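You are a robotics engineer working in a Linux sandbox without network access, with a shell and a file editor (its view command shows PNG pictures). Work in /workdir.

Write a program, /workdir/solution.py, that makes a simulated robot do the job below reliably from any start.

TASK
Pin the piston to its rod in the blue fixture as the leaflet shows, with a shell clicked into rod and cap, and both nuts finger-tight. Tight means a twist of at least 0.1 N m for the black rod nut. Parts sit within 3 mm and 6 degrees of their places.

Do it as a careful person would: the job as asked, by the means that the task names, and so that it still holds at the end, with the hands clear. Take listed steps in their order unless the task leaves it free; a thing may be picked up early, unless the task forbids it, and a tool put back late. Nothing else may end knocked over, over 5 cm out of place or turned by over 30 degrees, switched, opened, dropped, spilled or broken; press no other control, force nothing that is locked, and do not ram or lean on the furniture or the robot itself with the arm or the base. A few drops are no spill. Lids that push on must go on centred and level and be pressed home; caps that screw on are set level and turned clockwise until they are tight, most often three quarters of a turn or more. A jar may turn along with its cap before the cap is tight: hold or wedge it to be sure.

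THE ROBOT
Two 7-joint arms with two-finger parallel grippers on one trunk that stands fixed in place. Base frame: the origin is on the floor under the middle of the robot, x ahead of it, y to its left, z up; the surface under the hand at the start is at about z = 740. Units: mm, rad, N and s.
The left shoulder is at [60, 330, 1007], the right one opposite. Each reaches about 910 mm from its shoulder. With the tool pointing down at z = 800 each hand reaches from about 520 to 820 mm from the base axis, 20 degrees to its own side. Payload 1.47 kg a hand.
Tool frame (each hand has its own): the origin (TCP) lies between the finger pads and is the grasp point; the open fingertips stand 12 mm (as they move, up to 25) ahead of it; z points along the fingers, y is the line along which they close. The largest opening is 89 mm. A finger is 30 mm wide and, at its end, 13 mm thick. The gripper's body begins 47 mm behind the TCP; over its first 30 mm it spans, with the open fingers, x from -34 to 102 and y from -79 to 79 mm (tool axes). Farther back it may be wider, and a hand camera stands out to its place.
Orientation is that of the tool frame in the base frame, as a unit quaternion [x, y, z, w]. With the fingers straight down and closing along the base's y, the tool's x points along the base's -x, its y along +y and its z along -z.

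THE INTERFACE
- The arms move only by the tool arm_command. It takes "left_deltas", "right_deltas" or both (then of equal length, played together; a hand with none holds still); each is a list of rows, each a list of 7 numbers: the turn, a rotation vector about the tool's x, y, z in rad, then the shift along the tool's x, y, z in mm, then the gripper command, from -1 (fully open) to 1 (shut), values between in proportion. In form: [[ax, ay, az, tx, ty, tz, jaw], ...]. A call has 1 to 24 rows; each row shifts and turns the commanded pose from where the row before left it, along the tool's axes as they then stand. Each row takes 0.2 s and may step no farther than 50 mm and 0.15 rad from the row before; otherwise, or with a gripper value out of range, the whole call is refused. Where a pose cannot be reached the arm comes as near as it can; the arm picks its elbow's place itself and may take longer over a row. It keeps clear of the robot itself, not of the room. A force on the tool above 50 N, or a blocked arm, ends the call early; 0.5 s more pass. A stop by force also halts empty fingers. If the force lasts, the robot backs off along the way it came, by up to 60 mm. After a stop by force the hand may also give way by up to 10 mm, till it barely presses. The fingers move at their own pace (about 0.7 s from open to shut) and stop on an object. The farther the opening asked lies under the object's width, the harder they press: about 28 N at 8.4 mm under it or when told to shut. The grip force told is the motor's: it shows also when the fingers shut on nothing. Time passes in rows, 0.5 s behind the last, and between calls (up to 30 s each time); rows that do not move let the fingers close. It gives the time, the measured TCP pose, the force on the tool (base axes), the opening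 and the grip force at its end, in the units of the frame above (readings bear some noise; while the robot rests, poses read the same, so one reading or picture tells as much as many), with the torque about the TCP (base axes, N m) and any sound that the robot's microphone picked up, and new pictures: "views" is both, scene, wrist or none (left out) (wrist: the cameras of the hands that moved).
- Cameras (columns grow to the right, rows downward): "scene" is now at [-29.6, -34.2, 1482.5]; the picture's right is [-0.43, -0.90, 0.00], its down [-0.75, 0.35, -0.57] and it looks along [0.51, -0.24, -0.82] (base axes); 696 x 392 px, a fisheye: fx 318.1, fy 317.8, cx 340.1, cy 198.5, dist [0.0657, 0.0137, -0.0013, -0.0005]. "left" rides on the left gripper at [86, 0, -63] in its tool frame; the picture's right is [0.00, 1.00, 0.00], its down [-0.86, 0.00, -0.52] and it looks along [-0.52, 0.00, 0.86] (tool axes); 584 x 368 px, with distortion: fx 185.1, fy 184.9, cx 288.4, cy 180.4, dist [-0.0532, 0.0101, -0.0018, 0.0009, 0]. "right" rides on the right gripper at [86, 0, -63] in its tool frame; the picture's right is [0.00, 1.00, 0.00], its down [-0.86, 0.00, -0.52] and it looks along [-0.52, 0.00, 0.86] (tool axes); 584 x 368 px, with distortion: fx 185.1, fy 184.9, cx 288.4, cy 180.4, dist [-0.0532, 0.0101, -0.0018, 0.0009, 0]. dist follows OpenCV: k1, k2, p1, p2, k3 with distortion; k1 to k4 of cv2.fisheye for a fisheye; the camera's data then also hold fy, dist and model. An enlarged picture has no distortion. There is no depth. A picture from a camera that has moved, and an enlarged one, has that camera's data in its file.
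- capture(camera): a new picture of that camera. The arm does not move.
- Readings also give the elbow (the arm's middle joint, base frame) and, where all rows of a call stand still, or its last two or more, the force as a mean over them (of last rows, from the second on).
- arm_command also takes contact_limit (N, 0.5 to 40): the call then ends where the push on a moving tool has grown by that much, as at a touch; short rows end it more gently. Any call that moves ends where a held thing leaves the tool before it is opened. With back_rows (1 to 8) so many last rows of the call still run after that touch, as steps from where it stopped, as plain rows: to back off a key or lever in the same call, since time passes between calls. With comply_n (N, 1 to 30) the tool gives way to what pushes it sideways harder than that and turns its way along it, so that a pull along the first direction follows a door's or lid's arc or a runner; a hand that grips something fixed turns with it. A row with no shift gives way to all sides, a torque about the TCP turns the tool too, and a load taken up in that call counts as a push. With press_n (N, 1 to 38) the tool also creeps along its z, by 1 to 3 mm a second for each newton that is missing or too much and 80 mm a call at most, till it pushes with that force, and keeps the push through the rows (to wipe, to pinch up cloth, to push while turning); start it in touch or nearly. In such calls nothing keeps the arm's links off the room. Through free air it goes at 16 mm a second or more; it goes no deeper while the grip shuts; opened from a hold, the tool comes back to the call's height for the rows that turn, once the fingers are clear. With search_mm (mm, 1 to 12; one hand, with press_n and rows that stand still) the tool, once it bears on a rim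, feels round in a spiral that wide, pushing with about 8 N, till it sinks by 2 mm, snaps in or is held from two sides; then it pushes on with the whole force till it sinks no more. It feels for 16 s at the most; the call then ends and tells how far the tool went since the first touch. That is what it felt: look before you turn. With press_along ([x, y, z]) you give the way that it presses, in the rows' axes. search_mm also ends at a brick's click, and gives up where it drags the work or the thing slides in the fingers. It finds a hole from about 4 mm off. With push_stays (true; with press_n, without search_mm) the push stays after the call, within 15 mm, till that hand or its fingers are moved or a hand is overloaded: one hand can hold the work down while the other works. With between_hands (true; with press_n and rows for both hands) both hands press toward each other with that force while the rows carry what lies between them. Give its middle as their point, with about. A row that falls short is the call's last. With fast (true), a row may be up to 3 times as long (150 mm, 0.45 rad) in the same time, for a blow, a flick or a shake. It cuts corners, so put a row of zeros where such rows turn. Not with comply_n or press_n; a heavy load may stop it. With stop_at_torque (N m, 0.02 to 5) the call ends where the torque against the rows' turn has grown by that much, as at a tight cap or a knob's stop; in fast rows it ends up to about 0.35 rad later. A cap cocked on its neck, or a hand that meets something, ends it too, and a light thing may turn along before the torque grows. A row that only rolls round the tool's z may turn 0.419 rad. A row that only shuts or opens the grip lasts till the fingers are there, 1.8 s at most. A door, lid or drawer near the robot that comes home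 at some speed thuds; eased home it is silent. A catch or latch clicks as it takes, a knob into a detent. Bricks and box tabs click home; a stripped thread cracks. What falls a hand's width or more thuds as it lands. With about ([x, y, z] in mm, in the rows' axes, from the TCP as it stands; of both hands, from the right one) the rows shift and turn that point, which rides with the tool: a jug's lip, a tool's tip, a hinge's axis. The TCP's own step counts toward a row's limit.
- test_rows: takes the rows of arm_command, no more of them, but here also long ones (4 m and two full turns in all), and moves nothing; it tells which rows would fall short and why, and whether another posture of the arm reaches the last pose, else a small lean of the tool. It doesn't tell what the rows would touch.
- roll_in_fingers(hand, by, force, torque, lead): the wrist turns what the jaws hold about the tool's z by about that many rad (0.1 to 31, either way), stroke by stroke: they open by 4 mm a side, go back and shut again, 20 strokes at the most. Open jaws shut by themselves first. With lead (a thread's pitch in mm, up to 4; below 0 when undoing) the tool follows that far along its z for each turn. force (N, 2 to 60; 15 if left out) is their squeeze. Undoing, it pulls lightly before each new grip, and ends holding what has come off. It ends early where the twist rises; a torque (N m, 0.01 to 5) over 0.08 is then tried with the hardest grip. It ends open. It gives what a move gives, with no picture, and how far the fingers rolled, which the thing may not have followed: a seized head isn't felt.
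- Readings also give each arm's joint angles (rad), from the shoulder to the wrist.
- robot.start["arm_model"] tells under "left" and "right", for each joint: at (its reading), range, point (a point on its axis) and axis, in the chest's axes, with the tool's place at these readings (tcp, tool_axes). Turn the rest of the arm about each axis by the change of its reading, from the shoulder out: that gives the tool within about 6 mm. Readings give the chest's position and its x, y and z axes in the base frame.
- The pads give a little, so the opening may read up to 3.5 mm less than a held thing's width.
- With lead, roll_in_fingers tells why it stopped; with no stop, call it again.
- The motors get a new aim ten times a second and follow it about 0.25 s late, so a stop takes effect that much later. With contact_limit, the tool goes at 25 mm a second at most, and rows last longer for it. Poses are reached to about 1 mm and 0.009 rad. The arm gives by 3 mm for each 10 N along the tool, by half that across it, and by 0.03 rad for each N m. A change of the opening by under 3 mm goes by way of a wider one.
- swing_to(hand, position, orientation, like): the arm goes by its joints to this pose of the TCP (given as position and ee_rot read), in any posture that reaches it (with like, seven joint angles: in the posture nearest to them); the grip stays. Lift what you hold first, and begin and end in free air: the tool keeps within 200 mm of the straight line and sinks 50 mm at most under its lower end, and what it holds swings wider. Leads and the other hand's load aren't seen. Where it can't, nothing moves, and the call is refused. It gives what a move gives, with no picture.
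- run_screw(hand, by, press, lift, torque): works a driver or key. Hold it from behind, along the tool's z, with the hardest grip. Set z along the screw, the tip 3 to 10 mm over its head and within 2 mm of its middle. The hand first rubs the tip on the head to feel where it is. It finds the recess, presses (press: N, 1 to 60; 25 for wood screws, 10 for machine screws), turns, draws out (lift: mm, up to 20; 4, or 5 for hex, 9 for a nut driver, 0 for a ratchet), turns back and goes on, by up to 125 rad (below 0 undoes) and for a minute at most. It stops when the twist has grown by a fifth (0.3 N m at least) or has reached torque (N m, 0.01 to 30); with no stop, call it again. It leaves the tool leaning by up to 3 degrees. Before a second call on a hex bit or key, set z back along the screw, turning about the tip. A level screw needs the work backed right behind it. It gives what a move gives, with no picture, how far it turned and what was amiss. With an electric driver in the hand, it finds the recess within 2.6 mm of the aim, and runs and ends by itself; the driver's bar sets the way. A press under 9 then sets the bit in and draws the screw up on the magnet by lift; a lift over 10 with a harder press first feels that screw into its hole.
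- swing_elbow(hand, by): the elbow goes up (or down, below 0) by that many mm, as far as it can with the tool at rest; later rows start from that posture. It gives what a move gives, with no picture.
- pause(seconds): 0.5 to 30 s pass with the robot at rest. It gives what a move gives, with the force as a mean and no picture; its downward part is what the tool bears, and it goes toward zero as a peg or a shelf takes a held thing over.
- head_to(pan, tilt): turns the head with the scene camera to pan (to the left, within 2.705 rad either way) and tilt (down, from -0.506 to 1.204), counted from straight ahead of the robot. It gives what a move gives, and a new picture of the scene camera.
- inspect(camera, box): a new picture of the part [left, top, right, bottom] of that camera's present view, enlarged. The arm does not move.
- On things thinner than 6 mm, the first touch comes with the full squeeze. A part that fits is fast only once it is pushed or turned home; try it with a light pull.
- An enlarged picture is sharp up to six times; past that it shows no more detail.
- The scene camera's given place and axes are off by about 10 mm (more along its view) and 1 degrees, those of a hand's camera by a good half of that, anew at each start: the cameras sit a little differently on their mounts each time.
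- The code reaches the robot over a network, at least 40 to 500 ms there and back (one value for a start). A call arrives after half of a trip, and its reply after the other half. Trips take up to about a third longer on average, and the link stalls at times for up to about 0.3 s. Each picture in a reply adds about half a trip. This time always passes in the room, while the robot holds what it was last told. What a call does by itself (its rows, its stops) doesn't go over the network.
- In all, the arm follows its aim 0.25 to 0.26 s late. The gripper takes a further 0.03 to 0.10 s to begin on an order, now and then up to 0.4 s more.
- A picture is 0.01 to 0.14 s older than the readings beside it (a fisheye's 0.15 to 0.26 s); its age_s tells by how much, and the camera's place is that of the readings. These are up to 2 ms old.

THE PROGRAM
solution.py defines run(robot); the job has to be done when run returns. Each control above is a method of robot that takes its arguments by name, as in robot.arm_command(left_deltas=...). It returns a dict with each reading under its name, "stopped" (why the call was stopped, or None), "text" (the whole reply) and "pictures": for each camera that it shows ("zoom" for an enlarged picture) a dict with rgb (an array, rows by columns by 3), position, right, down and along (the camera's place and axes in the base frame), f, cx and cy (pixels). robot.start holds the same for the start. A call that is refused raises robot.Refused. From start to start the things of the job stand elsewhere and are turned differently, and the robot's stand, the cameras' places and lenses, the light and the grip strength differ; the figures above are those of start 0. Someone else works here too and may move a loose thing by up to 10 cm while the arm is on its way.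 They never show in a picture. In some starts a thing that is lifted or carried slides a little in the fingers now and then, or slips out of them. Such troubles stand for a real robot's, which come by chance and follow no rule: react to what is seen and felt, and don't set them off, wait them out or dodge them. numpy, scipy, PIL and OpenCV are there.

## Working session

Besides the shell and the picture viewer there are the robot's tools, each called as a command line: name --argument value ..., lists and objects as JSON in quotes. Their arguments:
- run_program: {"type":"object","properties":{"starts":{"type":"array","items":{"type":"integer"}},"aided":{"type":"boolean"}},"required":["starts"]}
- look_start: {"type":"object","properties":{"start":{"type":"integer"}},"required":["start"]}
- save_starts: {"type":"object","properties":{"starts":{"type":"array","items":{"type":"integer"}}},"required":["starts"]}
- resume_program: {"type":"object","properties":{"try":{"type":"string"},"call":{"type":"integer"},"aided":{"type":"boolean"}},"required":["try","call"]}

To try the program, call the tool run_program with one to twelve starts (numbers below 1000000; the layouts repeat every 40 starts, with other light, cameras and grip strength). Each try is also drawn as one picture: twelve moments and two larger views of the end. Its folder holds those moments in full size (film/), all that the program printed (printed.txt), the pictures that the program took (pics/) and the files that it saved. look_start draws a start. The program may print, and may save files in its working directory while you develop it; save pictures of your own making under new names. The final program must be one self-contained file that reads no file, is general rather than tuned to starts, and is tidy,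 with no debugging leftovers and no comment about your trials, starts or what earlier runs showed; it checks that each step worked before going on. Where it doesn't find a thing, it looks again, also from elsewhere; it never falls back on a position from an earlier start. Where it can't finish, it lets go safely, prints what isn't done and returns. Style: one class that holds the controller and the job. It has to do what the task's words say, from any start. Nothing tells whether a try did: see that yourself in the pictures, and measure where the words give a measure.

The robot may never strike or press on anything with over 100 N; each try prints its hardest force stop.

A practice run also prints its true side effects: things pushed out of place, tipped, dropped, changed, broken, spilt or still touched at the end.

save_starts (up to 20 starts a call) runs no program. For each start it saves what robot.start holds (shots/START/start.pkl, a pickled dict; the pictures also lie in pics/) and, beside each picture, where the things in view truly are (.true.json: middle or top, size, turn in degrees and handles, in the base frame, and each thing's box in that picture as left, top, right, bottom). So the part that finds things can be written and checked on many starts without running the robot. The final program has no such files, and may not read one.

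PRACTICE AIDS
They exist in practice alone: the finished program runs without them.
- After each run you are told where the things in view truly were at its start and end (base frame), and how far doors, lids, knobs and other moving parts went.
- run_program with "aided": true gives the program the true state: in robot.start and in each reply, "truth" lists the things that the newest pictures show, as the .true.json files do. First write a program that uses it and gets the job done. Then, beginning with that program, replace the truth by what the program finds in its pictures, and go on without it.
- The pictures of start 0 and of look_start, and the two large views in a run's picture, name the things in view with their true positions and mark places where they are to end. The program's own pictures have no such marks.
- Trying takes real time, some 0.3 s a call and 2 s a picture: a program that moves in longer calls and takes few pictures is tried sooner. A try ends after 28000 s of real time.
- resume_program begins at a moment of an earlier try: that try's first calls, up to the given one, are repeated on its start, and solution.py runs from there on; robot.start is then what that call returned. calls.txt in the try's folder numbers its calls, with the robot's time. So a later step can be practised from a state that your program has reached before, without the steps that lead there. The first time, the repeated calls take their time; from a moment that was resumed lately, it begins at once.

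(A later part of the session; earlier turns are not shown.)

```bash
cd /workdir && cat src/f_handling.py
```

```text
    # ------------------------------------------------------------ choosing grips

    @staticmethod
    def cramp(ways, gaps, fixed, least):
        """The cost of the hand's nearness to things along each way, at its opening; infinite where it would touch."""
        cost = np.full(len(ways), np.inf)
        table, others = (Record(pose=fixed.pose[some], half=fixed.half[some]) for some in (np.s_[:1], np.s_[1:]))
        for gap in np.unique(gaps):
            hand, left = hand_boxes(gap), np.flatnonzero(gaps == gap)
            left = left[clearance(ways[left], hand, table, far=2).min(1) > least]
            left = left[clearance(ways[left, 0], hand, others, far=2) > least]
            if len(left):
                room = clearance(densify(ways[left], 14), hand, others, far=10).min(1)
                cost[left] = np.where(room > least, 3 * (1 - room / 10) ** 2, np.inf)
        return cost

    def options(self, part, paths, grips, picking=False, ignoring=(), least=1.0, near=None):
        """For each path and each grip, the cheapest way of the tool, with its cost and its first joint angles.

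        A path leads the part from free air to where it rests; for picking it is run backward. Postures are
        preferred that lie near the given joint angles, a set for each grip, or else near the present ones.
        """
        fixed = self.obstacles(without=[part, *ignoring])
        holds = part.kind.symmetry @ np.array([grip.pose for grip in grips])[:, None]
        ways = paths[:, None, None, ::-1] @ holds[:, :, None]
        shape, ways = ways.shape[:3], ways.reshape(-1, *paths.shape[1:])
        ways = np.concatenate([ways[:, :1] @ shift(z=-STANDOFF), ways], 1)
        cost, widths, openings = (np.broadcast_to(column[:, None], shape).flatten() for column in
                                  np.array([(grip.cost, grip.width, grip.opening) for grip in grips]).T)
        cost += self.cramp(ways[:, 1::-1], openings, fixed, least)
        good = np.isfinite(cost)
        cost[good] += self.cramp(ways[good, 1:], widths[good], fixed, least)
        good, joints = np.isfinite(cost), np.zeros((len(ways), 7))
        ways = ways if picking else ways[:, ::-1]
        near = np.broadcast_to(self.joints() if near is None else near[:, None], (*shape, 7)).reshape(-1, 7)
        if good.any():
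            effort, joints[good] = best_postures(self.arm, ways[good], fixed, near[good], 0.05 * least)
            cost[good] += effort
        best = cost.reshape(shape).argmin(2) + np.arange(0, len(ways), shape[2]).reshape(shape[:2])
        return Record(cost=cost[best], ways=ways[best], joints=joints[best])

    def free_spots(self, part, for_long=False):
        """Places on the mat where the part can be laid down with room for the hand, the best first."""
        spots = apply(self.bench, [(x, y, 20) for x in range(-230, 41, 15) for y in range(-140, 181, 15)])
        fixed = gather([(self.obstacles(without=[part]), np.eye(4))] + [(LANE, self.bench)] * for_long)
        room = point_distance(spots, Record(pose=fixed.pose[1:], half=fixed.half[1:])).min(1)
        merit = np.minimum(room, part.kind.size / 2 + 45) - 0.08 * norm(spots - (480, -270, TABLE), axis=1)
        for _ in range(4):
            spot = spots[merit.argmax()]
            merit[norm(spots - spot, axis=1) < 60] = -np.inf
            yield frame((*spot[:2], self.bench[Z, 3]))

    def layings(self, part, spot, rests):
        """Paths that lay the part down at the spot, clear of other things."""
        kind = part.kind
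        poses = np.array([spot @ turn(Z, yaw) @ shift(*-apply(rest, kind.middle)[:2]) @ rest
                          for rest in rests for yaw in headings(kind, rest, 30)])
        poses = poses[clearance(shift(z=12) @ poses, kind.boxes, self.obstacles(without=[part])) > 10]
        return lowering(poses)

    def plan(self, part, paths, grips, ignoring=(), regrips=True):
        """How to pick the part up, and where to lay it down first if that grip is not among those that serve a path."""
        every = part.kind.grips
        puts = self.options(part, paths, every, False, ignoring)
        direct = np.where([grips in (None, grip.name) for grip in every], puts.cost.min(0), np.inf)
        near = np.where(np.isfinite(direct)[:, None], puts.joints[puts.cost.argmin(0), range(len(every))], self.joints())
        picks = self.options(part, lowering(part.pose[None]), every, True, ignoring, near=near)
        if np.isinf(picks.cost).all() or np.isinf(direct).all():
            return None
        total, laying = picks.cost[0] + direct, None
        for spot in self.free_spots(part) if regrips and total.min() > 14 else ():
            layings = self.layings(part, spot, part.kind.rests)
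            if not len(layings):
                continue
            there, ahead = self.options(part, layings, every).cost, direct
            for _ in range(2):
                onward = there + (there + ahead).min(1, keepdims=True) + 3
                ahead = np.minimum(direct, onward.min(0))
            totals = picks.cost + onward
            if totals.min() < total.min():
                total, laying = totals.min(0), layings[totals.min(1).argmin()]
            if total.min() < 22:
                break
        best = total.argmin()
        return Record(cost=total[best], grip=every[best], way=picks.ways[0, best], joints=picks.joints[0, best],
                      laying=laying, put=puts.ways[puts.cost[:, best].argmin(), best]) if np.isfinite(total[best]) else None

    def in_the_way(self, part, paths, grips):
        """The loose part that most hinders bringing this one along a path."""
        loose = [other for other in self.loose() if other is not part]
        plan = self.plan(part, paths, grips, loose)
        if not plan or not loose:
            raise RuntimeError(f'no grip was found for the {part.name}')
        poses = np.concatenate([densify(way[None], 15)[0] for way in (plan.way, plan.put)])
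        hand = hand_boxes(plan.grip.opening)
        return min(loose, key=lambda other: clearance(poses, hand, gather([(other.kind.boxes, other.pose)])).min())

    # ------------------------------------------------------------ handling parts

    def aim(self, pose):
        """Where the tool must be for the held part to have this pose."""
        return pose @ inv(self.held.in_hand)

    def load(self):
        """Where the held part is."""
        return self.tool() @ self.held.in_hand

    def locate(self, part, spread, within=8, share=0.55):
        """Brings the pose of a part that is not in the hand up to date."""
        seen = self.measure(part, spread)
        if seen.share < share or offset(seen.pose, part.pose)[0] > within:
            raise RuntimeError(f'the {part.name} is not where it should be')
        part.pose = seen.pose

    def grasp(self, part, grip):
        """Goes in from the standoff and shuts the fingers on the part."""
        aim = part.pose @ grip.pose
        self.way_out = [aim @ shift(z=-STANDOFF)]
        self.glide(aim @ shift(z=-35))
        if self.feel(aim @ shift(z=-3), 5, step=5) or self.feel(aim, 5):
            if offset(self.tool(), aim)[0] > 3:
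                raise RuntimeError(f'the fingers met something on their way to the {part.name}')
            self.move(shift(z=1) @ self.aimed)
        self.set_gap(0)
        if not -4.5 < self.gap() - grip.width < 3:
            self.set_gap(grip.opening)
            raise RuntimeError(f'the fingers missed the {part.name}')
        error = untwist(inv(self.tool()) @ aim) * (1, 0, 1, 0, 1, 0)
        self.held, self.grip, part.in_hand, self.way_out = part, grip, twist(error) @ inv(grip.pose), []

    def pick(self, part, plan):
        """Takes a close look at the part, grips it and lifts it."""
        part.pose, self.grip = plan.way[1] @ inv(plan.grip.pose), plan.grip
        self.set_gap(plan.grip.opening)
        self.travel(plan.way[0], plan.joints)
        self.locate(part, ON_TABLE)
        self.grasp(part, plan.grip)
        self.move(*self.aimed @ inv(plan.way[1]) @ plan.way[2:], step=15)
        self.check_load()

    def take_back(self, part, path, grips):
        """Draws a part that does not sit right out of its place, along the path by which it came."""
        offered = [grip for grip in part.kind.grips if grips in (None, grip.name)]
        picks = self.options(part, np.array([[*path[:-1], part.pose]]), offered, picking=True)
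        best = picks.cost.argmin()
        if np.isinf(picks.cost[0, best]):
            raise RuntimeError(f'the fingers cannot get at the {part.name}')
        self.pick(part, Record(grip=offered[best], way=picks.ways[0, best], joints=picks.joints[0, best]))

    def approach(self, part, path, grips):
        """Brings the empty hand to the start of a part's path with the easiest of the grips, and gives that grip."""
        ways = self.options(part, np.array([path]), grips)
        best = ways.cost.argmin()
        if np.isinf(ways.cost[0, best]):
            raise RuntimeError(f'the fingers cannot get at the {part.name}')
        start = ways.ways[0, best, 0]
        self.set_gap(grips[best].opening)
        self.travel(start, ways.joints[0, best])
        self.way_out = [start]
        return inv(path[0]) @ start

    def distrust_grip(self):
        """Makes the grip that was last chosen, and those like it, less likely to be chosen again."""
        for kind in {id(part.kind): part.kind for part in self.parts}.values():
            if any(grip is self.grip for grip in kind.grips):
                for grip in kind.grips:
                    grip.cost += 1.5 * any(offset(grip.pose, like)[1] < 12 for like in kind.symmetry @ self.grip.pose)

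    def check_load(self):
        """Measures how the part lies in the hand; gives how far (mm, degrees) that is from what was thought."""
        part, before = self.held, self.held.in_hand
        near = [turn(Y, angle) for angle in (0, -4, 4, -9, 9)]
        seen = self.measure(part, IN_HAND, near)
        if seen.share < 0.65:
            far = [frame(depth * CAMERA[:3, Z]) @ turn(Y, angle)
                   for depth in range(-16, 41, 8) for angle in range(-90, 91, 10)]
            part.in_hand = self.measure(part, IN_HAND, far, reach=40).in_hand
            seen = max(seen, self.measure(part, IN_HAND, near), key=lambda result: result.share)
        part.in_hand = seen.in_hand if seen.share > 0.5 else before
        if seen.share <= 0.5:
            raise RuntimeError(f'the {part.name} does not show in the hand')
        return offset(before, part.in_hand)

    def carry(self, paths):
        """Carries the held part to the start of the easiest of the paths, and gives that path."""
        part = self.held
        for _ in range(3):
            grip = Record(**{**vars(self.grip), 'pose': inv(part.in_hand), 'cost': 0.0})
            puts = self.options(part, paths, [grip], least=-1)
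            best = puts.cost.argmin()
            if np.isinf(puts.cost[best]):
                break
            part.in_hand = inv(puts.ways[best, 0, 0]) @ paths[best, 0]
            self.travel(puts.ways[best, 0, 0], puts.joints[best, 0])
            if max(self.check_load()) < 3:
                self.way_out = [self.aim(pose) for pose in paths[best, -2::-1]]
                return paths[best]
        raise RuntimeError(f'the {part.name} lies badly in the hand')

    def check_grip(self):
        """Makes sure that the held part has not slid so far that it could not be worked with."""
        holds = self.held.kind.symmetry @ self.grip.pose
        distance, angle = min((offset(inv(self.held.in_hand), hold) for hold in holds), key=sum)
        if distance > 7 or angle > 35:
            raise RuntimeError(f'the {self.held.name} has slid in the fingers')

    def release(self):
        self.held.pose, self.held = self.load(), None
        self.way_out = [self.aimed @ shift(z=-STANDOFF)]
        self.set_gap(self.grip.opening)

    def back_off(self):
        way, self.way_out = self.way_out, []
        if way:
            self.move(*way, step=15)

    def set_down(self, paths):
        part, place = self.held, self.carry(paths)[-1]
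        if self.feel(self.aim(shift(z=6) @ place), 5, step=5):
            raise RuntimeError(f'something lies where the {part.name} was to be laid')
        self.feel(self.aim(shift(z=-4) @ place), 2, step=1)
        self.release()
        part.pose = place
        self.back_off()

    def bring(self, part, paths, grips=None, nested=False):
        """Gets the part into the hand with a grip that serves one of the paths, regripping on the table as needed."""
        for _ in range(6):
            if part.pose is None:
                raise RuntimeError(f'the {part.name} is not to be seen')
            plan = self.plan(part, paths, grips)
            if plan:
                self.pick(part, plan)
                if plan.laying is None:
                    return
                self.set_down(plan.laying[None])
            elif nested:
                break
            elif part.pose[Z, :3] @ part.kind.rests[0][Z, :3] > 0.9 or not self.tip_over(part):
                self.clear_away(self.in_the_way(part, paths, grips))
            self.survey()
        raise RuntimeError(f'the {part.name} cannot be gripped as it must be')

    def clear_away(self, part):
        """Lays the part, right side up, where there is room."""
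        paths = self.layings(part, next(self.free_spots(part, for_long=True)), part.kind.rests[:1])
        self.bring(part, paths, nested=True)
        self.set_down(paths)

    def tip_over(self, part):
        """Lets go of a fallen part just above the table, as nearly right side up as the hand can hold it."""
        kind, spot = part.kind, next(self.free_spots(part))
        for lean, height in ((0, 7), (25, 7), (40, 7), (25, 14), (40, 14), (55, 7), (55, 14), (100, 7), (100, 14)):
            rests = [resting(kind.shape, turn(axis, lean) @ kind.rests[0], height) for axis in (X, Y)]
            paths = self.layings(part, spot, rests)
            plan = self.plan(part, paths, None, regrips=False)
            if plan:
                self.pick(part, plan)
                self.set_down(paths)
                return True
        return False

    def set_down_by_touch(self):
        """Lowers a part whose pose in the hand is not known onto a free spot, and lets go where it touches."""
        part, spot = self.held, next(self.free_spots(self.held))
        poses = np.array([shift(z=part.kind.size + 40) @ spot @ hand_axes(azimuth, tilt)
                          for azimuth in range(0, 360, 30) for tilt in (0, 20)])
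        ways = np.stack([poses, shift(z=-part.kind.size) @ poses], 1)
        cost, joints = best_postures(self.arm, ways, self.obstacles(), self.joints())
        above = poses[cost.argmin()]
        self.travel(above, joints[cost.argmin()])
        self.feel(shift(z=-part.kind.size - 12) @ above, 3, step=4)
        self.release()
        part.pose, self.surveyed, self.way_out = None, False, [above]
        self.back_off()

    def recover(self):
        """Frees the hand after a step has gone wrong; what it still holds is laid down."""
        part, self.held = self.held, None
        if part:
            self.set_gap(0)
            if self.gap() > self.grip.width - 4.5:
                self.held, part.place = part, None
            elif not part.place:
                part.pose, self.surveyed = None, False
        self.back_off()
        if self.held:
            try:
                self.check_load()
                spots = self.free_spots(part)
                self.set_down(np.concatenate([self.layings(part, spot, part.kind.rests) for spot in spots]))
            except RuntimeError:
                if not self.held or self.gap() < self.grip.width - 4.5:
                    raise
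                self.back_off()
                self.set_down_by_touch()
```

```bash
cd /workdir && cat src/g_steps.py src/h_whole.py src/z_run.py
```

```text
    # ------------------------------------------------------------ fitting parts

    def placed(self, place):
        """The part that has been brought to a place, if any."""
        return next((part for part in self.parts if part.place == place), None)

    def spare(self, name):
        """A loose part of that name, if possible one that is in sight."""
        return min((part for part in self.loose(seen=False) if part.name == name), key=lambda part: part.pose is None)

    def fetch(self, part, place, path, grips=None, host=None):
        """Clears a path of loose things and brings the part to its start."""
        paths = np.array([path])
        for other in [other for other in self.loose() if other not in (part, host) and
                      clearance(densify(paths, 15), part.kind.boxes, gather([(other.kind.boxes, other.pose)])).min() < 8]:
            self.clear_away(other)
        if part.place:
            self.take_back(part, path, grips)
        else:
            self.bring(part, paths, grips)
        self.check_grip()
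        self.carry(paths)
        self.check_grip()
        part.place, part.pose = place, path[-1]

    def insert(self, pose, along, mouth, enough):
        """Slides the held part along a direction to within enough of a pose.

        Where it meets the rim at the mouth, so far before that pose, it is tried again a little aside.
        """
        def left():
            return (pose - self.load())[:3, 3] @ along

        for up, aside in 1.4 * np.array([(0, 0), (1, 0), (-1, 0), (0, 1), (0, -1), (1, 1), (1, -1), (-1, 1), (-1, -1)]):
            target = frame(up * np.cross(along, pose[:3, Y]) + aside * pose[:3, Y]) @ pose
            self.glide(self.aim(frame(-(mouth + 4) * along) @ target))
            if self.feel(self.aim(target), 5) and enough < left() < mouth - 4:
                self.feel(self.aim(target), 12)
            if left() < enough:
                return
            self.move(frame((left() - mouth - 4) * along) @ self.aimed, step=5)
            self.check_load()
            self.check_grip()
        raise RuntimeError(f'the {self.held.name} does not go in')

    def confirm(self, part, spread, moves):
        """Gives the pose of a part that was brought to its place; if it is not there, it counts as loose again."""
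        seen = self.measure(part, spread, moves)
        if seen.share < 0.65:
            part.pose, part.place, self.surveyed = None, None, False
            raise RuntimeError(f'the {part.name} is not where it was set')
        return seen.pose

    def sits(self, part, seat):
        """Whether a look shows the part on its seat; it is sought all along its way in."""
        if not part.place:
            return False
        way_in, spread, limits = SEATS[part.name]
        stances = [(azimuth, tilt, distance) for distance in (210, 260) for tilt in (45, 30) for azimuth in (0, -25)]
        self.face(apply(seat, part.kind.middle), stances)
        part.pose = seat
        part.pose = self.confirm(part, spread, densify(np.array([[np.eye(4), shift(*way_in)]]), 7)[0])
        error = abs(untwist(inv(seat) @ part.pose))
        return (np.r_[error[:3], np.degrees(error[3:])] < limits).all()

    def leave(self, part, seat):
        """Lets go of the part and makes sure that it sits."""
        self.release()
        self.back_off()
        if not self.sits(part, seat):
            raise RuntimeError(f'the {part.name} does not sit right')

    def join(self, host, part, pose):
        host.kind = joined(host.kind, part.kind, pose)
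        self.parts.remove(part)

    # ------------------------------------------------------------ the leaflet's steps

    def make_room(self):
        """Moves aside the parts that could hardly be got at once the rod stands in the fixture."""
        loose = self.loose()
        self.parts += [Record(kind=part.kind, pose=self.bench @ seat) for part, seat in
                       ((self.piston, PISTON_SEAT), (self.rod, ROD_SEAT))]
        costs = [self.options(part, lowering(part.pose[None]), part.kind.grips, True, loose).cost for part in loose]
        del self.parts[-2:]
        for part, cost in zip(loose, costs):
            if part.name in ('cap', 'shell', 'nut') and (cost < 11).sum() < 3:
                self.clear_away(part)
                self.survey()

    def seat_piston(self):
        piston, seat = self.piston, self.bench @ PISTON_SEAT
        if self.sits(piston, seat):
            return
        self.fetch(piston, 'at the stop', [seat @ shift(-75, 0, 42), seat @ shift(-62, 0, 2), seat @ shift(-1, 0, 1.5)])
        self.move(self.aim(seat @ shift(-62, 0, 2)), step=15)
        self.glide(self.aim(seat @ shift(-35, 0, 1.8)))
        self.feel(self.aim(seat @ shift(-5, 0, 1.8)), 12, step=4)
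        self.feel(shift(z=-5) @ self.aimed, 3, step=1)
        self.feel(shift(x=12) @ self.aimed, 8, step=1)
        if offset(self.load(), seat)[0] > 6:
            raise RuntimeError('the piston does not come to its stop')
        self.leave(piston, seat)

    def seat_rod(self):
        rod, seat = self.rod, self.bench @ ROD_SEAT
        if self.sits(rod, seat):
            return
        self.fetch(rod, 'on the arms', [seat @ shift(-50, 0, 52), seat @ shift(0, 0, 45), seat])
        self.move(self.aim(seat @ shift(0, 0, 45)), step=15)
        x, y, _ = apply(inv(seat), self.piston.pose[:3, 3])
        for aside in (0, 1.3, -1.3, 2.6, -2.6):
            lean = turn(Y, -np.degrees((x + aside) / ROD_LENGTH))
            self.glide(self.aim(seat @ shift(0, y / 2, 32) @ lean))
            if not self.feel(self.aim(seat @ shift(0, y / 2, 14) @ lean), 4):
                break
        self.feel(self.aim(seat @ shift(0, y / 2, -4) @ lean), 6)
        if offset(self.load(), seat)[0] > 3:
            self.check_load()
        if offset(self.load(), seat)[0] > 5:
            raise RuntimeError('the rod does not go down between the bosses')
        self.leave(rod, seat)

    def pin_seat(self):
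        return frame(apply(self.piston.pose @ inv(PISTON_SEAT), PIN_SEAT[:3, 3]), self.bench[:3, :3])

    def seat_pin(self):
        pin, seat = self.pin, self.pin_seat() @ shift(-24)
        if self.sits(pin, seat):
            return
        self.fetch(pin, 'in the bore', [seat @ shift(-63, 0, 20), seat @ shift(-48), seat @ shift(-1)], 'end')
        self.move(self.aim(seat @ shift(-48)), step=15)
        self.insert(seat, seat[:3, X], mouth=34, enough=5)
        self.leave(pin, seat)

    def push_pin(self):
        pin, seat = self.pin, self.pin_seat()
        push = self.approach(pin, [pin.pose @ shift(-12), seat @ shift(-6.5)], pin_pushes())
        self.glide(self.way_out[0])
        self.way_out.append(self.way_out[0] @ shift(z=-STANDOFF))
        self.feel(seat @ shift(6.5) @ push, 15)
        pushed = self.tool() @ inv(push)
        self.back_off()
        if apply(inv(seat), pushed[:3, 3])[X] < -4.5:
            raise RuntimeError('the pin does not go home')
        pin.pose = seat

    def set_shell(self, host, spread):
        shell, below = self.spare('shell'), host.pose
        self.fetch(shell, host.name, [below @ shift(z=70), below @ shift(z=6.5)], 'edges', host)
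        host.pose = below
        self.locate(host, spread)
        self.glide(self.aim(host.pose @ shift(z=15)))
        self.snapped = False
        self.feel(self.aim(host.pose), 3, step=1)
        if offset(self.load(), host.pose)[0] > 12:
            raise RuntimeError(f'the shell does not go into the {host.name}')
        self.release()
        self.back_off()

    def click_shell(self, host, spread):
        """Sets a shell into the hollow of the rod or the cap and presses it home with the shut fingertips."""
        if not self.placed(host.name):
            self.set_shell(host, spread)
        shell = self.placed(host.name)
        shell.pose = host.pose @ shift(z=1)
        press = self.approach(shell, lowering(host.pose[None])[0], shell_presses())
        self.locate(host, spread)
        shell.pose = host.pose @ shift(z=1)
        self.confirm(shell, (1, 1, 1, 5, 1, 1), [np.eye(4)])
        for force in (5, 8, 14, 20, 8, 30):
            self.glide(host.pose @ shift(z=8) @ press)
            self.feel(host.pose @ shift(z=-5 - force / 3) @ press, force)
            self.move(*self.way_out, step=15)
            self.locate(host, spread)
            if self.snapped:
                self.join(host, shell, np.eye(4))
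                return
        raise RuntimeError(f'the shell has not clicked into the {host.name}')

    def line_rod(self):
        self.click_shell(self.rod, HUNG)

    def line_cap(self):
        cap = self.cap
        if cap.pose is None:
            raise RuntimeError('the cap is not to be seen')
        if not self.placed(cap.name):
            shell = self.spare('shell')
            edges = [grip for grip in shell.kind.grips if grip.name == 'edges']
            ways = self.options(shell, lowering(shift(z=6.5) @ cap.pose[None]), edges)
            if cap.pose[Z, Z] < 0.9 or ways.cost.min() > 12:
                self.clear_away(cap)
                self.survey()
        self.click_shell(cap, ON_TABLE)

    def seat_cap(self):
        cap, rod = self.cap, self.rod
        if not self.sits(cap, rod.pose @ OVERTURNED):
            self.fetch(cap, 'on the studs', [shift(z=60) @ rod.pose @ OVERTURNED, rod.pose @ OVERTURNED])
            self.locate(rod, HUNG)
            self.insert(shift(z=-4) @ rod.pose @ OVERTURNED, -rod.pose[:3, Z], mouth=STUD_LENGTH + 4, enough=6.5)
            self.leave(cap, rod.pose @ OVERTURNED)
        self.join(rod, cap, OVERTURNED)

    def nut_seat(self, stud):
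        return self.rod.pose @ shift(0, STUD_SPREAD if stud == 'left' else -STUD_SPREAD, CAP_HEIGHT)

    def set_nut(self, stud):
        """Slips a nut over the stud's tip, down to where the thread begins."""
        nut = self.spare('nut')
        self.fetch(nut, stud, [self.nut_seat(stud) @ shift(z=height) for height in (LIFT, THREAD)], 'flats')
        self.locate(self.rod, HUNG)
        start = self.nut_seat(stud) @ shift(z=THREAD)
        self.glide(self.aim(start @ shift(z=10)))
        self.feel(self.aim(start @ shift(z=-4)), 2, step=1)
        if (self.load() - start)[Z, 3] > 2:
            self.press((0, 0, -1), 4, 0.6, search_mm=4)
            if (self.load() - start)[Z, 3] > 2.5:
                raise RuntimeError(f'the nut does not go onto the {stud} stud')
        self.release()
        self.back_off()
        nut.pose = start

    def nut_height(self, stud):
        """How high the nut on this stud is seen above the cap."""
        moves = [shift(z=height) @ turn(Z, angle) for height in (0, -4, 4) for angle in (0, 20, 40)]
        return (self.confirm(self.placed(stud), (0.7, 0.7, 2, 0.3, 0.3, 20), moves) - self.nut_seat(stud))[Z, 3]

    def screw_nut(self, stud):
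        """Runs a nut down its stud until the twist at the wrist shows that it is tight."""
        if not self.placed(stud):
            self.set_nut(stud)
        nut, seat = self.placed(stud), self.nut_seat(stud)
        flats = [grip for grip in nut.kind.grips if grip.name == 'flats']
        grip = self.approach(nut, lowering(nut.pose[None])[0], flats)
        height = self.nut_height(stud)
        if abs(height - (nut.pose - seat)[Z, 3]) < 2.5:
            height = (nut.pose - seat)[Z, 3]
        self.glide(seat @ shift(z=height + 12) @ grip)
        for _ in range(6):
            if self.feel(seat @ shift(z=height) @ grip, 5):
                raise RuntimeError(f'the fingers met something on their way to the {stud} nut')
            self.act('roll_in_fingers', hand='right', by=min(18, (height + 1) * 2 * np.pi / PITCH), lead=PITCH,
                     torque=TIGHT)
            height = max(0.0, height - self.reply['fingers rolled'] * PITCH / (2 * np.pi))
            nut.pose, report = seat @ shift(z=height), self.reply['text']
            if 'stopped' in report:
                break
        self.set_gap(24)
        self.back_off()
        if self.nut_height(stud) > 2.5 or 'rose to the torque' not in report:
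            raise RuntimeError(f'the {stud} nut is not tight')
        nut.pose = seat

    # ------------------------------------------------------------ the whole job

    def get_ready(self):
        self.find_bench()
        self.park_left_arm()
        self.calibrate()

    def attempt(self, step):
        """Tries a step until it works, freeing the hand and looking round again after each mishap."""
        for _ in range(TRIES):
            try:
                if step != self.get_ready:
                    self.recover()
                    self.survey()
                step()
                return True
            except (RuntimeError, self.robot.Refused) as trouble:
                print(f'Trouble: {trouble}.')
                self.distrust_grip()
        return False

    def stand_clear(self):
        """Lets go of what is still held and lifts the hand well away from the work."""
        for _ in range(3):
            try:
                self.recover()
                self.overlook(*LOOKOUTS[0])
                return
            except (RuntimeError, self.robot.Refused) as trouble:
                print(f'Trouble: {trouble}.')
        self.held = None
        self.set_gap(WIDEST)

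    def work(self):
        steps = {'finding the fixture': self.get_ready, 'making room': self.make_room,
                 'seating the piston': self.seat_piston,
                 'hanging the rod': self.seat_rod, 'setting the pin in': self.seat_pin,
                 'pushing the pin home': self.push_pin, "clicking in the rod's shell": self.line_rod,
                 "clicking in the cap's shell": self.line_cap, 'fitting the cap': self.seat_cap,
                 'tightening the left nut': lambda: self.screw_nut('left'),
                 'tightening the right nut': lambda: self.screw_nut('right'),
                 'checking the left nut': lambda: self.screw_nut('left')}
        left = list(steps)
        while left and self.attempt(steps[left[0]]):
            left.pop(0)
        if self.bench is not None:
            self.stand_clear()
        print(f"Not done: {', '.join(left)}." if left else 'The job is done.')


def run(robot):
    PistonJob(robot).work()
```

```bash
cd /workdir && cat dev/harness.py dev/t_all.py dev/t_drop.py dev/cases.py dev/state.py dev/sum.sh dev/drops.sh dev/seg.sh; cat /tmp/a6.py; python3 dev/build.py; wc -l solution.py
```

```text
# ================================================================ DEV HARNESS
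import pickle, time, base64, zlib, traceback
np.set_printoptions(precision=2, suppress=True, linewidth=200)
import builtins
TRACE = open('trace.txt', 'w')
def print(*a, **k):
    builtins.print(*a, file=TRACE, flush=True)
def tell(*a):
    print(*a); builtins.print(*a)
def d6(T):
    w = untwist(T); return np.r_[w[:3], np.degrees(w[3:])]
TRUE_NAMES = {'piston':'piston','connecting rod':'rod','piston pin':'pin','rod cap':'cap','bearing shell':'shell','black rod nut':'nut'}
def desc(T):
    z=T[:3,2]; x=T[:3,0]; return f"t{np.degrees(np.arccos(np.clip(-z[2],-1,1))):.0f}a{np.degrees(np.arctan2(z[1],z[0])) if z[2]>-.999 else np.degrees(np.arctan2(x[1],x[0])):.0f}{'U' if x[2]>-.01 else 'D'}"
class Dev(PistonJob):
    ncall = 0
    log = []
    quiet = False
    def call(self, control, **a):
        t0 = time.process_time()
        try:
            r = super().call(control, **a)
        except self.robot.Refused as e:
            print('   REFUSED', control, e, {k: np.array(v).round(3).tolist() for k, v in a.items() if k in ('position', 'orientation', 'like')}, 'from', self.joints(), self.reading()[:3, 3]); raise
        self.ncall += 1
        if control == 'roll_in_fingers' and not hasattr(self, 'kk'): self.kk = 1; print(list(r), r['stopped'])
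        if 'truth' in r: self.truth = r['truth']
        if control in ('inspect', 'capture'):
            pic = r['pictures']['zoom' if control == 'inspect' else a['camera']]
            self.log.append(dict(n=self.ncall, pic={k: v for k, v in pic.items() if k != 'rgb'}, gap=self.gap(), tag=getattr(self, 'tag', ''), truth=r.get('truth'),
                                 correction=self.correction, bench=self.bench, reading=self.reading(), q=self.joints(),
                                 parts=[(p.name, p.pose, p.in_hand if p is self.held else None, p.place) for p in self.parts]))
            print(f'  [{self.ncall}] {control} {getattr(self, "tag", "")}')
        else:
            rows = a.get('right_deltas') or a.get('left_deltas') or []
            o = {k: v for k, v in a.items() if 'deltas' not in k and k not in ('hand', 'position', 'orientation', 'like')}
            T = self.tool() if self.bench is None else inv(self.bench) @ self.tool()
            extra = ''
            if control == 'swing_to': extra = f"dq {abs(self.joints() - a.get('like', 0)).max():.2f} q {self.joints()}"
            txt = r.get('text', '')
            notes = [l for l in txt.split('\n') if l and not l.startswith(('time', 'left_', 'right_', 'chest', 'head', 'right joints allow', 'left joints allow'))]
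            print(f"  [{self.ncall}] t{r['time']:.0f} {control[:5]} n{len(rows)} {o or ''} at {T[:3, 3]} F{np.array(r['right_force'])} M{np.array(r['right_torque'])} gap {r['right_finger_gap']} {extra} {' | '.join(notes).replace('the force on the tool changed by as much as was asked', 'TOUCH').replace('(right hand)', '')[:500]}")
        return r
    def glide(self, target):
        super().glide(target); print('   glide err', d6(inv(frame(target[:3, 3])) @ self.tool() @ inv(target) @ frame(target[:3, 3])))
    def feel(self, target, limit, step=1.5):
        r = super().feel(target, limit, step)
        if self.held and (r or step < 4): print('>> felt', r, self.held.name, d6(inv(self.bench) @ self.load()))
        return r
    def measure(self, part, spread, *a, **k):
        self.tag = ('wide ' if k.get('reach') else 'hand ' if part is self.held else 'see ') + part.name
        pose = self.load() if part is self.held else part.pose
        r = super().measure(part, spread, *a, **k)
        ref = self.tool() if part is self.held else frame(pose[:3, 3], self.bench[:3, :3])
        self.log[-1]['fit'] = r.pose; self.log[-1]['part'] = [i for i, p in enumerate(self.parts) if p is part][0]
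        print(f'>> {self.tag} share {r.share:.2f} n{r.count} change', d6(inv(ref) @ r.pose @ inv(pose) @ ref), 'at', d6(inv(self.bench) @ r.pose), self.true(part.name))
        return r
    def attempt(self, step):
        label = getattr(step, '__name__', '').strip('<>') + str(8 - len(self.parts) + sum(bool(p.place) for p in self.parts))
        self.label = label
        if self.bench is not None: self.snapshot(label)
        r = super().attempt(step)
        if step == self.get_ready: print('correction', d6(self.correction), 'bench', d6(self.bench))
        if not r: tell('gave up', label)
        return r
    def distrust_grip(self):
        super().distrust_grip()
        if self.bench is not None: self.snapshot(f'trouble{self.ncall}')
    def true(self, name):
        return [(apply(inv(self.bench), t['centre']).round(1).tolist(), t['yaw'], t['tilt']) for t in getattr(self, 'truth', None) or [] if TRUE_NAMES.get(t['name']) == name]
    def survey(self):
        self.tag = 'over'; super().survey()
        print('>> survey', ' '.join(p.name + ' MISSING' if p.pose is None else f"{p.name}{apply(inv(self.bench) @ p.pose, p.kind.middle).round()}{'' if p.pose[2, 2] > .9 or p.name == 'rod' else '(TURNED)'}" for p in self.parts if not p.place))
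    def plan(self, part, *a, **k):
        t0 = time.process_time(); r = super().plan(part, *a, **k)
        print('>> plan', part.name, r and f"cost {r.cost:.1f} {r.grip.name} {desc(r.way[1])} -> {'LAY' + str(d6(inv(self.bench) @ r.laying[-1])) if r.laying is not None else desc(r.put[-2])}", f'{time.process_time() - t0:.1f}s')
        return r
    def sight_fixture(self):
        self.tag = 'fix'; return super().sight_fixture()
    def sight_fingers(self):
        self.tag = 'fingers'; v, r = super().sight_fingers(); print('share', r.share, r.count, d6(inv(v.tool) @ r.pose)); return v, r
    def snapshot(self, label):
        state = dict(correction=self.correction, bias=self.biases, bench=self.bench, jaw=self.jaw, ncall=self.ncall, arm=vars(self.arm),
                     lens={k: v for k, v in self.lens.items() if k != 'rgb'}, parts=[(p.number, p.name, p.pose, p.place) for p in self.parts], joins=self.joins,
                     held=self.held and (self.held.number, self.held.in_hand, vars(self.grip)), way_out=self.way_out, q=self.joints())
        pickle.dump(state, open(f'state_{label}.pkl', 'wb')); print('== snapshot', label, 'call', self.ncall)
    joins = ()
    def join(self, host, part, pose):
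        self.joins = (*self.joins, (host.number, part.number, pose)); super().join(host, part, pose)
    def dump(self):
        pickle.dump(self.log, open('log.pkl', 'wb'))
def restore(robot, path):
    st = pickle.load(open('/workdir/runs/' + path + '.pkl', 'rb'))
    s0 = pickle.load(open('/workdir/shots/0/start.pkl', 'rb'))
    now = dict(robot.start)
    class R:
        Refused = robot.Refused
        start = {**s0, **{k: v for k, v in now.items() if k != 'pictures'}}
        def __getattr__(self, k): return getattr(robot, k)
    j = Dev(R()); j.arm = Record(**st['arm']); j.lens = dict(st['lens'], rgb=s0['pictures']['right']['rgb'])
    j.correction, j.biases, j.bench, j.jaw, j.ncall = st['correction'], st['bias'], st['bench'], st['jaw'], st['ncall']
    put_back(j, st); j.aimed = j.tool()
    return j
def put_back(j, st):
    P = list(j.parts)
    for h, p, T in st['joins']: j.join(P[h], P[p], T)
    for n, _, T, place in st['parts']: P[n].pose, P[n].place = T, place
    j.surveyed = True; j.way_out = st['way_out']
    if st['held']:
        n, T, g = st['held']; j.held = P[n]; j.held.in_hand = T; j.grip = Record(**g)
TRIES = 5
def run(robot):
    j = Dev(robot); t0 = time.time()
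    try: j.work()
    except Exception as e:
        print(traceback.format_exc()); tell(repr(e))
    j.dump(); print('wall', time.time() - t0, 'cpu', time.process_time())
TRIES = 8
class Stress(Dev):
    fuse = None; P = 0.45
    def __init__(self, robot):
        super().__init__(robot); self.dice = np.random.default_rng(int(time.time() * 1e3) % 2**31); self.seen = {}
    def grasp(self, part, grip):
        super().grasp(part, grip)
        self.fuse = self.dice.uniform(0.3, 13) if self.dice.random() < self.P else None
    def release(self):
        self.fuse = None; super().release()
    def call(self, control, **a):
        rows = a.get('right_deltas'); drop = False
        if self.held and self.fuse is not None and 'contact_limit' not in a and 'press_n' not in a and control in ('arm_command', 'swing_to'):
            cost = 1.0 if rows is None else 0.2 * len(rows) + 0.5
            if self.fuse < cost:
                drop = True
                if rows: a['right_deltas'] = rows[:max(1, int(self.fuse / 0.2))]
            self.fuse -= cost
        r = super().call(control, **a)
        if drop:
            self.fuse = None; print('DROP', self.held.name, d6(inv(self.bench) @ self.load()))
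            super().call('arm_command', right_deltas=[[0, 0, 0, 0, 0, 0, max(-1, 1 - (self.grip.width + 25) / 44.5)]])
            r = super().call('arm_command', right_deltas=[[0, 0, 0, 0, 0, 0, 1]]); self.dropped = self.held.name
        if control == 'inspect':
            for t in r.get('truth') or []:
                if t['name'] in TRUE_NAMES: self.seen[TRUE_NAMES[t['name']], tuple(np.round(np.array(t['centre']) / 3))] = t
        return r
    def survey(self):
        self.seen = {}; super().survey()
        if getattr(self, 'dropped', None):
            print('LANDED', self.dropped, [(apply(inv(self.bench), t['centre']).round().tolist(), t['yaw'], t['tilt']) for (n, _), t in self.seen.items() if n == self.dropped]); self.dropped = None
def run(robot):
    j = Stress(robot); t0 = time.time()
    try: j.work()
    except Exception as e:
        print(traceback.format_exc()); tell(repr(e))
    j.dump(); print('wall', time.time() - t0, 'cpu', time.process_time())
exec(open('/workdir/dev/lib.py').read())
import os
def surveys(run):
    V=load_run('runs/'+run); out=[]; i=0
    while i<len(V):
        if V[i].tag=='over' and i+3<len(V) and all(v.tag=='over' for v in V[i:i+4]): out.append(V[i:i+4]); i+=4
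        else: i+=1
    return out
CASES=(('028_start3',132,'rod'),('028_start17',135,'rod'),('028_start18',141,'rod'),('028_start14',257,'rod'),('028_start10',363,'pin'),('028_start34',193,'pin'),('028_start33',427,'nut'),('028_start6',560,'shell'),('027_start16',282,'rod'))
def case(k):
    f=f'/tmp/case{k}.pkl'
    if not os.path.exists(f):
        run,n,name=CASES[k]; S=surveys(run); b=S[0][0].log['bench']
        home=lambda s: norm(apply(inv(b),s[0].tool[:3,3])[:2]-(-130,30))<60
        before=[s for s in S if s[-1].log['n']<n and home(s)][-1]; after=[s for s in S if s[0].log['n']>n][:5]
        J=[join_views(s) for s in [before]+after]
        for j in J: j.channels=None
        pickle.dump((J,name),open(f,'wb'))
    J,name=pickle.load(open(f,'rb'))
    for j in J: j.channels=colour_channels(j.rgb)
    return J,name
exec(open('/workdir/dev/off.py').read())
def from_state(run,label,q=None):
    """offline job in the state of a snapshot"""
    st=pickle.load(open(f'/workdir/runs/{run}/state_{label}.pkl','rb')); s=int(run.split('start')[1])
    j=Off(Fake(s%40)); j.bench=st['bench']; P=list(j.parts)
    for h,p,T in st['joins']: j.join(P[h],P[p],T)
    for n,_,T,place in st['parts']: P[n].pose,P[n].place=T,place
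    j.surveyed=True
    j.robot.q=np.array(st['q'] if q is None else q); j.robot.gap=89 if not st['held'] else st['held'][2]['width']
    if st['held']:
        n,T,g=st['held']; j.held=P[n]; j.held.in_hand=T; j.grip=Record(**g); j.robot.width=j.grip.width; j.jaw=1.
    j.reply={**j.reply,**j.robot.rep()}; j.aimed=j.tool()
    return j
#!/bin/bash
# usage: sum.sh RUNNUMBER : troubles by step
for d in $(ls -d runs/$1_start* | sort -t t -k3 -n); do echo -n "${d#*start}: "; grep -E "Trouble|== snapshot|Not done|is done|Error|thud|pop|crack" $d/trace.txt | sed -E 's/^ *\[([0-9]+)\].*heard: ([a-z, ]*).*/{\1 \2}/; s/== snapshot trouble([0-9]+).*/@\1/; s/== snapshot (seat_|line_)?([a-z_]*)([0-9]+) .*/|\2/; s/Trouble: (the )?//; s/Not done.*/NOT DONE/' | tr '\n' ' ' | sed 's/|lambda/|nut/g; s/|make_room//'; echo; done
#!/bin/bash
for d in $(ls -d runs/$1_start* | sort -t t -k3 -n); do echo "== ${d#*start}"; grep -E "^DROP|^LANDED|Trouble|Not done|is done|Error|^  \[" $d/trace.txt | awk '/^  \[/{n=$1; next} {print n, $0}' | grep -v "has slipped" | sed -E 's/  +/ /g; s/\.[0-9]+//g; s/Trouble: (the )?//; s/Not done.*/NOT DONE/' | uniq -f1 -c | sed -E 's/^ *1 //; s/^ *([0-9]+) /x\1 /' | cut -c1-170; done
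#!/bin/bash
# usage: seg.sh RUN FROM TO : all trace lines between two call numbers
sed 's/  */ /g; s/; the commanded pose[^|]*//; s/\[ /[/g; s/ \]/]/g; s/, .press_along.: \[[^]]*\]//; s/.contact_limit.: /lim /; s/stopped in row/row/' runs/$1/trace.txt | awk -v a=$2 -v b=$3 '{ if (match($0,/^ ?\[[0-9]+\]/)) { n=substr($0,RSTART,RLENGTH); gsub(/[^0-9]/,"",n); cur=n+0 } if (cur>=a && cur<=b && $0 !~ /inspect/) print }' | cut -c1-${W:-200}
exec(open('/workdir/dev/cases.py').read())
def changes(before, now, level):
    pixels = np.dstack(np.indices(now.rgb.shape[:2])[::-1])
    there = project(before, on_plane(now, pixels, level + 40))
    old, box = sample(before.channels, there), np.ones((5, 5))
    old += np.median(now.channels - old, (0, 1))
    excess = np.maximum(now.channels - cv2.dilate(old, box), cv2.erode(old, box) - now.channels).max(2)
    known = cv2.erode((sample(before.rgb, there).any(2) & now.rgb.any(2) & inside(before, there)).astype(np.uint8), np.ones((9, 9)))
    return excess*known
ims=[]
for k in range(9):
    J,name=case(k); print(k,name,[j.log['n'] for j in J],offset(J[0].camera,J[1].camera))
    e=changes(J[0],J[1],TABLE); im=J[1].rgb.copy()//2; im[e>.08]=(0,0,255); im[e>.13]=(0,255,0); im[e>.25]=(255,255,0)
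    ims.append(cv2.resize(im,(500,340),interpolation=cv2.INTER_AREA))
save(ims,'/tmp/v.png',3)
1916 lines
1916 solution.py
```

```bash
cd /workdir && cat dev/lib.py; bash dev/drops.sh 028 | cut -c1-200 | head -90
```

```text
import sys,glob,pickle,json,time
open('/tmp/src_all.py','w').write(''.join(open(f).read() for f in sorted(glob.glob('/workdir/src/[a-z]_*.py')))); exec(compile(open('/tmp/src_all.py').read(),'/tmp/src_all.py','exec'))
np.set_printoptions(precision=2,suppress=True,linewidth=190)
def truth0(s):
    T={}
    for c in ['left','right','scene']:
        for t in json.load(open(f'/workdir/shots/{s%40}/pics/000_{c}.true.json'))['things']: T[(t['name'],tuple(t['centre']))]=t
    return list(T.values())
def bench0(s):
    p=[t for t in truth0(s) if t['name']=='piston pin'][0]['centre']; return shift(p[0]+140,p[1]+100.5,TABLE)
def start0(s): return pickle.load(open(f'/workdir/shots/{s}/start.pkl','rb'))
def draw(v,items,scale=1,step=1.0,gain=1,im=None,screens=()):
    if im is None: im=cv2.resize(np.clip(v.rgb*float(gain),0,255).astype(np.uint8),None,fx=scale,fy=scale,interpolation=cv2.INTER_CUBIC)
    for k,(sh,T) in enumerate(items):
        P,u,n=expected_edges(v,sh,T,step,list(screens)+[o for j,o in enumerate(items) if j!=k])
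        for x in np.round((u+.5)*scale-.5).astype(int): im[x[1],x[0]]=(0,255,0)
    return im
def save(ims,out,cols,scale=1):
    h=max(m.shape[0] for m in ims);w=max(m.shape[1] for m in ims)
    W=np.zeros((h*((len(ims)+cols-1)//cols),w*cols,3),np.uint8)
    for i,m in enumerate(ims): W[i//cols*h:i//cols*h+m.shape[0],i%cols*w:i%cols*w+m.shape[1]]=m
    if scale!=1: W=cv2.resize(W,None,fx=scale,fy=scale,interpolation=cv2.INTER_AREA)
    cv2.imwrite(out,W[...,::-1])
def deg6(T): w=untwist(T); return np.r_[w[:3],np.degrees(w[3:])]
def load_run(d):
    """views of a run, in order, with .log entry"""
    L=pickle.load(open(d+'/log.pkl','rb')); files=sorted(f for f in glob.glob(d+'/pics/*.png') if not f.split('/')[-1].startswith('000'))
    assert len(files)==len(L),(len(files),len(L))
    out=[]
    for f,l in zip(files,L):
        v=make_view(dict(l['pic'],rgb=cv2.imread(f)[...,::-1].copy()),l['correction'],l['gap']); v.log=l; v.tag=l['tag']; v.file=f; out.append(v)
    return out
KINDS=None
def kinds():
    global KINDS
    if KINDS is None: KINDS=dict(piston=piston_kind(), rod=rod_kind(), pin=pin_kind(), cap=cap_kind(), shell=shell_kind(), nut=nut_kind())
    return KINDS
NAMES={'piston':'piston','connecting rod':'rod','piston pin':'pin','rod cap':'cap','bearing shell':'shell','black rod nut':'nut'}
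def true_parts(things):
    out=[]
    for t in things:
        if t['name'] not in NAMES: continue
        n=NAMES[t['name']]; k=kinds()[n]; c=np.array(t['centre'])
        if n=='pin': T=frame(c)
        elif n=='rod':
            T=turn(Z,t['yaw']+90)@k.rests[0]; T=shift(*(c-apply(T,k.middle))[:2],TABLE)@T
        else: T=shift(c[0],c[1],TABLE)@turn(Z,t['yaw']+90)@k.rests[0]
        out.append((n,T))
    return out
== 3
[65] DROP piston [-41 -0 5 0 0 0. ]
[88] LANDED piston [([1, -0, 30], 91, 0)]
[104] DROP rod [ 13 166 68 21 87 -21]
[113] LANDED rod [([-25, 188, 11], -117, 90)]
[132] DROP rod [ 70 80 308 16 28 -14]
[167] LANDED rod [([108, 88, 74], -98, 41)]
x6 [167] rod is not to be seen.
[303] NOT DONE
== 6
[64] DROP piston [-69 -1 31 -0 0 -0]
[66] a move ended 27 mm short (None).
[90] LANDED piston [([-142, 10, 26], 31, 0)]
[112] DROP piston [-73 72 78 6 4 0]
[128] LANDED piston [([-76, 72, 26], 87, 0)]
[202] DROP rod [-47 96 167 -1 48 -4 ]
[214] LANDED rod [([-18, 93, 13], -91, 89)]
[257] DROP rod [ 20 148 159 9 71 -27]
[270] LANDED rod [([0, 155, 11], -114, 90)]
[289] DROP rod [-96 97 218 -1 80 -16]
[324] LANDED rod [([-125, 98, 11], -99, 90)]
x8 [596] shell is not to be seen.
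[795] NOT DONE
== 10
[54] piston is not where it should be.
[193] DROP rod [-43 121 191 -38 23 29]
[206] LANDED rod [([16, 140, 11], -51, 90)]
[285] DROP rod [-44 59 187 1 24 -9]
[299] LANDED rod [([-1, 133, 11], 115, 90)]
[363] DROP pin [-139 -94 73 1 -0 -179 ]
[390] LANDED pin [([-112, -220, 4], -90, 90)]
x7 [390] pin is not to be seen.
[535] NOT DONE
== 11
[123] DROP rod [-49 -0 205 0 -0 0 ]
[139] LANDED rod [([-163, -5, 11], -86, 90)]
[162] DROP rod [-26 0 203 0 -0 0]
[179] LANDED rod [([-409, 58, -409], 131, 52), ([-485, 22, -655], -7, 124), ([-664, -127, -591], -68, 67), ([-794, -167, -672], -54, 56)]
[181] rod is not where it was set.
x5 [205] rod is not to be seen.
[306] NOT DONE
== 14
[173] DROP rod [ -4 173 22 -17 88 17]
[175] a move ended 27 mm short (None).
[202] LANDED rod [([-50, 107, 13], -22, 89)]
[257] DROP rod [-13 -0 199 -0 0 -0]
[275] LANDED rod [([21, -1, 120], 59, 18)]
[277] rod is not where it was set.
x5 [303] rod is not to be seen.
[408] NOT DONE
== 16
[125] DROP piston [-77 95 63 12 9 -1]
x10 [128] no clear way leads there.
[129] NOT DONE
== 17
[73] DROP piston [-61 0 4 -0 0 0 ]
[91] LANDED piston [([-1, -1, 30], -90, 0)]
x6 [170] rod is not to be seen.
[311] NOT DONE
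== 18
[141] DROP rod [ 48 85 291 5 53 -15]
[177] LANDED rod [([70, 76, 54], -100, 60)]
x7 [177] rod is not to be seen.
[346] NOT DONE
== 20
[178] DROP pin [-139 -99 41 -0 -0 -179]
[189] LANDED pin [([-140, -101, 27], -90, 90)]
[295] DROP shell [ 0 0 171 0 0 0]
[308] LANDED shell [([-1, -1, 146], -89, 0), ([-235, 78, 11], -58, 0)]
[628] The job is done.
== 22
[163] DROP pin [-139 -100 54 -0 -0 -179]
[177] LANDED pin [([-73, -72, 10], -160, 90)]
[193] DROP pin [-84 -71 58 -2 2 109]
[207] LANDED pin [([-76, -86, 10], -159, 90)]
[229] DROP pin [-138 9 49 0 0 59]
[243] LANDED pin [([-136, 10, 10], -32, 90)]
[257] pin has slid in the fingers.
[422] fingers cannot get at the shell.
x7 [453] cap is not to be seen.
[605] NOT DONE
== 33
[46] piston is not where it should be.
[325] DROP cap [-146 74 89 -0 -0 123]
[334] LANDED cap [([-146, 75, 15], -145, 0)]
[388] DROP cap [ -0 -0 198 -0 -179 0]
[398] LANDED cap [([1, 1, 169], 90, 180)]
[427] DROP nut [-32 29 219 0. 0 0]
[459] LANDED nut [([-236, 57, 6], 139, 0), ([-33, 32, 10], -30, 0)]
x8 [523] nut is not to be seen.
```

```bash
cd /workdir && grep -n ">> \|Trouble\|snapshot\|DROP\|LANDED\|snap\b" runs/028_start6/trace.txt | sed 's/  */ /g' | awk -F: '$1>640' | cut -c1-220 | head -70
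```

```text
650:>> hand shell share 1.00 n166 change [ 0.24 -0.52 0.15 -0.14 0.21 0.1 ] at [-235.26 -28.86 61.04 0.12 0.18 31.39] [([-8.3, -3.7, 46.8], 100.0, 133), ([-235.3, -30.2, 50.8], -58.0, 1)]
653:>> hand shell share 1.00 n167 change [ 0.46 -0.59 -0.35 0.01 0.12 -0.04] at [ -1.54 -1.43 226.81 0.48 -0.03 0.03] [([-8.3, -3.7, 46.8], 100.0, 133), ([-1.3, -2.7, 216.8], -90.0, 1)]
655:>> see rod share 0.78 n225 change [ 0.34 0.64 0. -0.03 -0.44 -0.38] at [ 0.25 -0.96 153.4 0.17 -0.18 -0.14] [([0.7, -1.7, 107.8], -90.0, 0)]
661:>> felt True shell [ 0.64 -0.52 158.24 -0.08 0.15 -0.05]
667:>> see rod share 0.64 n183 change [ 0.25 -0.18 0.03 -0.01 0.05 -0.11] at [ 0.5 -1.14 153.43 0.16 -0.13 -0.24] [([-0.3, -1.7, 107.8], -90.0, 0)]
669:>> see shell share 1.00 n106 change [-0.09 -0.07 1.04 -0.91 0.03 0.52] at [ 0.41 -1.22 155.48 -0.75 -0.1 0.27] [([-8.3, -3.7, 46.8], 100.0, 132), ([-0.3, -1.7, 145.8], -90.0, 0)]
674: [562] t870 arm_c n10 {'contact_limit': 5} at [ -0.51 -1.08 166.12] F[0.6 2.2 0.3] M[ 0.04 -0.04 0.05] gap 0.2 heard: snap | stopped in row 9 : TOUCH; the commanded pose now lies on the row's line, as far along as th
677:>> see rod share 0.71 n181 change [ 0.05 -0.03 0.05 -0.01 -0.13 -0.01] at [ 0.55 -1.17 153.49 0.15 -0.26 -0.25] [([-0.3, -1.7, 107.8], -90.0, 0)]
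678:== snapshot line_cap4 call 564
711:>> survey cap[-154. 207. 14.] shell MISSING nut[-210. -90. 5.] nut[-223. -162. 5.]
712:Trouble: the shell is not to be seen.
713:== snapshot trouble596 call 596
743:>> survey cap[-155. 207. 14.] shell MISSING nut[-210. -90. 5.] nut[-223. -162. 5.]
744:Trouble: the shell is not to be seen.
745:== snapshot trouble625 call 625
774:>> survey cap[-155. 207. 14.] shell MISSING nut[-211. -90. 5.] nut[-223. -162. 5.]
775:Trouble: the shell is not to be seen.
776:== snapshot trouble653 call 653
805:>> survey cap[-155. 208. 14.] shell MISSING nut[-211. -90. 5.] nut[-223. -162. 5.]
806:Trouble: the shell is not to be seen.
807:== snapshot trouble681 call 681
836:>> survey cap[-155. 208. 14.] shell MISSING nut[-211. -90. 5.] nut[-223. -162. 5.]
837:Trouble: the shell is not to be seen.
838:== snapshot trouble709 call 709
868:>> survey cap[-155. 208. 14.] shell MISSING nut[-211. -90. 5.] nut[-223. -162. 5.]
869:Trouble: the shell is not to be seen.
870:== snapshot trouble738 call 738
899:>> survey cap[-154. 207. 14.] shell MISSING nut[-210. -90. 5.] nut[-223. -162. 5.]
900:Trouble: the shell is not to be seen.
901:== snapshot trouble766 call 766
930:>> survey cap[-154. 207. 14.] shell MISSING nut[-210. -90. 5.] nut[-223. -162. 5.]
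931:Trouble: the shell is not to be seen.
932:== snapshot trouble794 call 794
```

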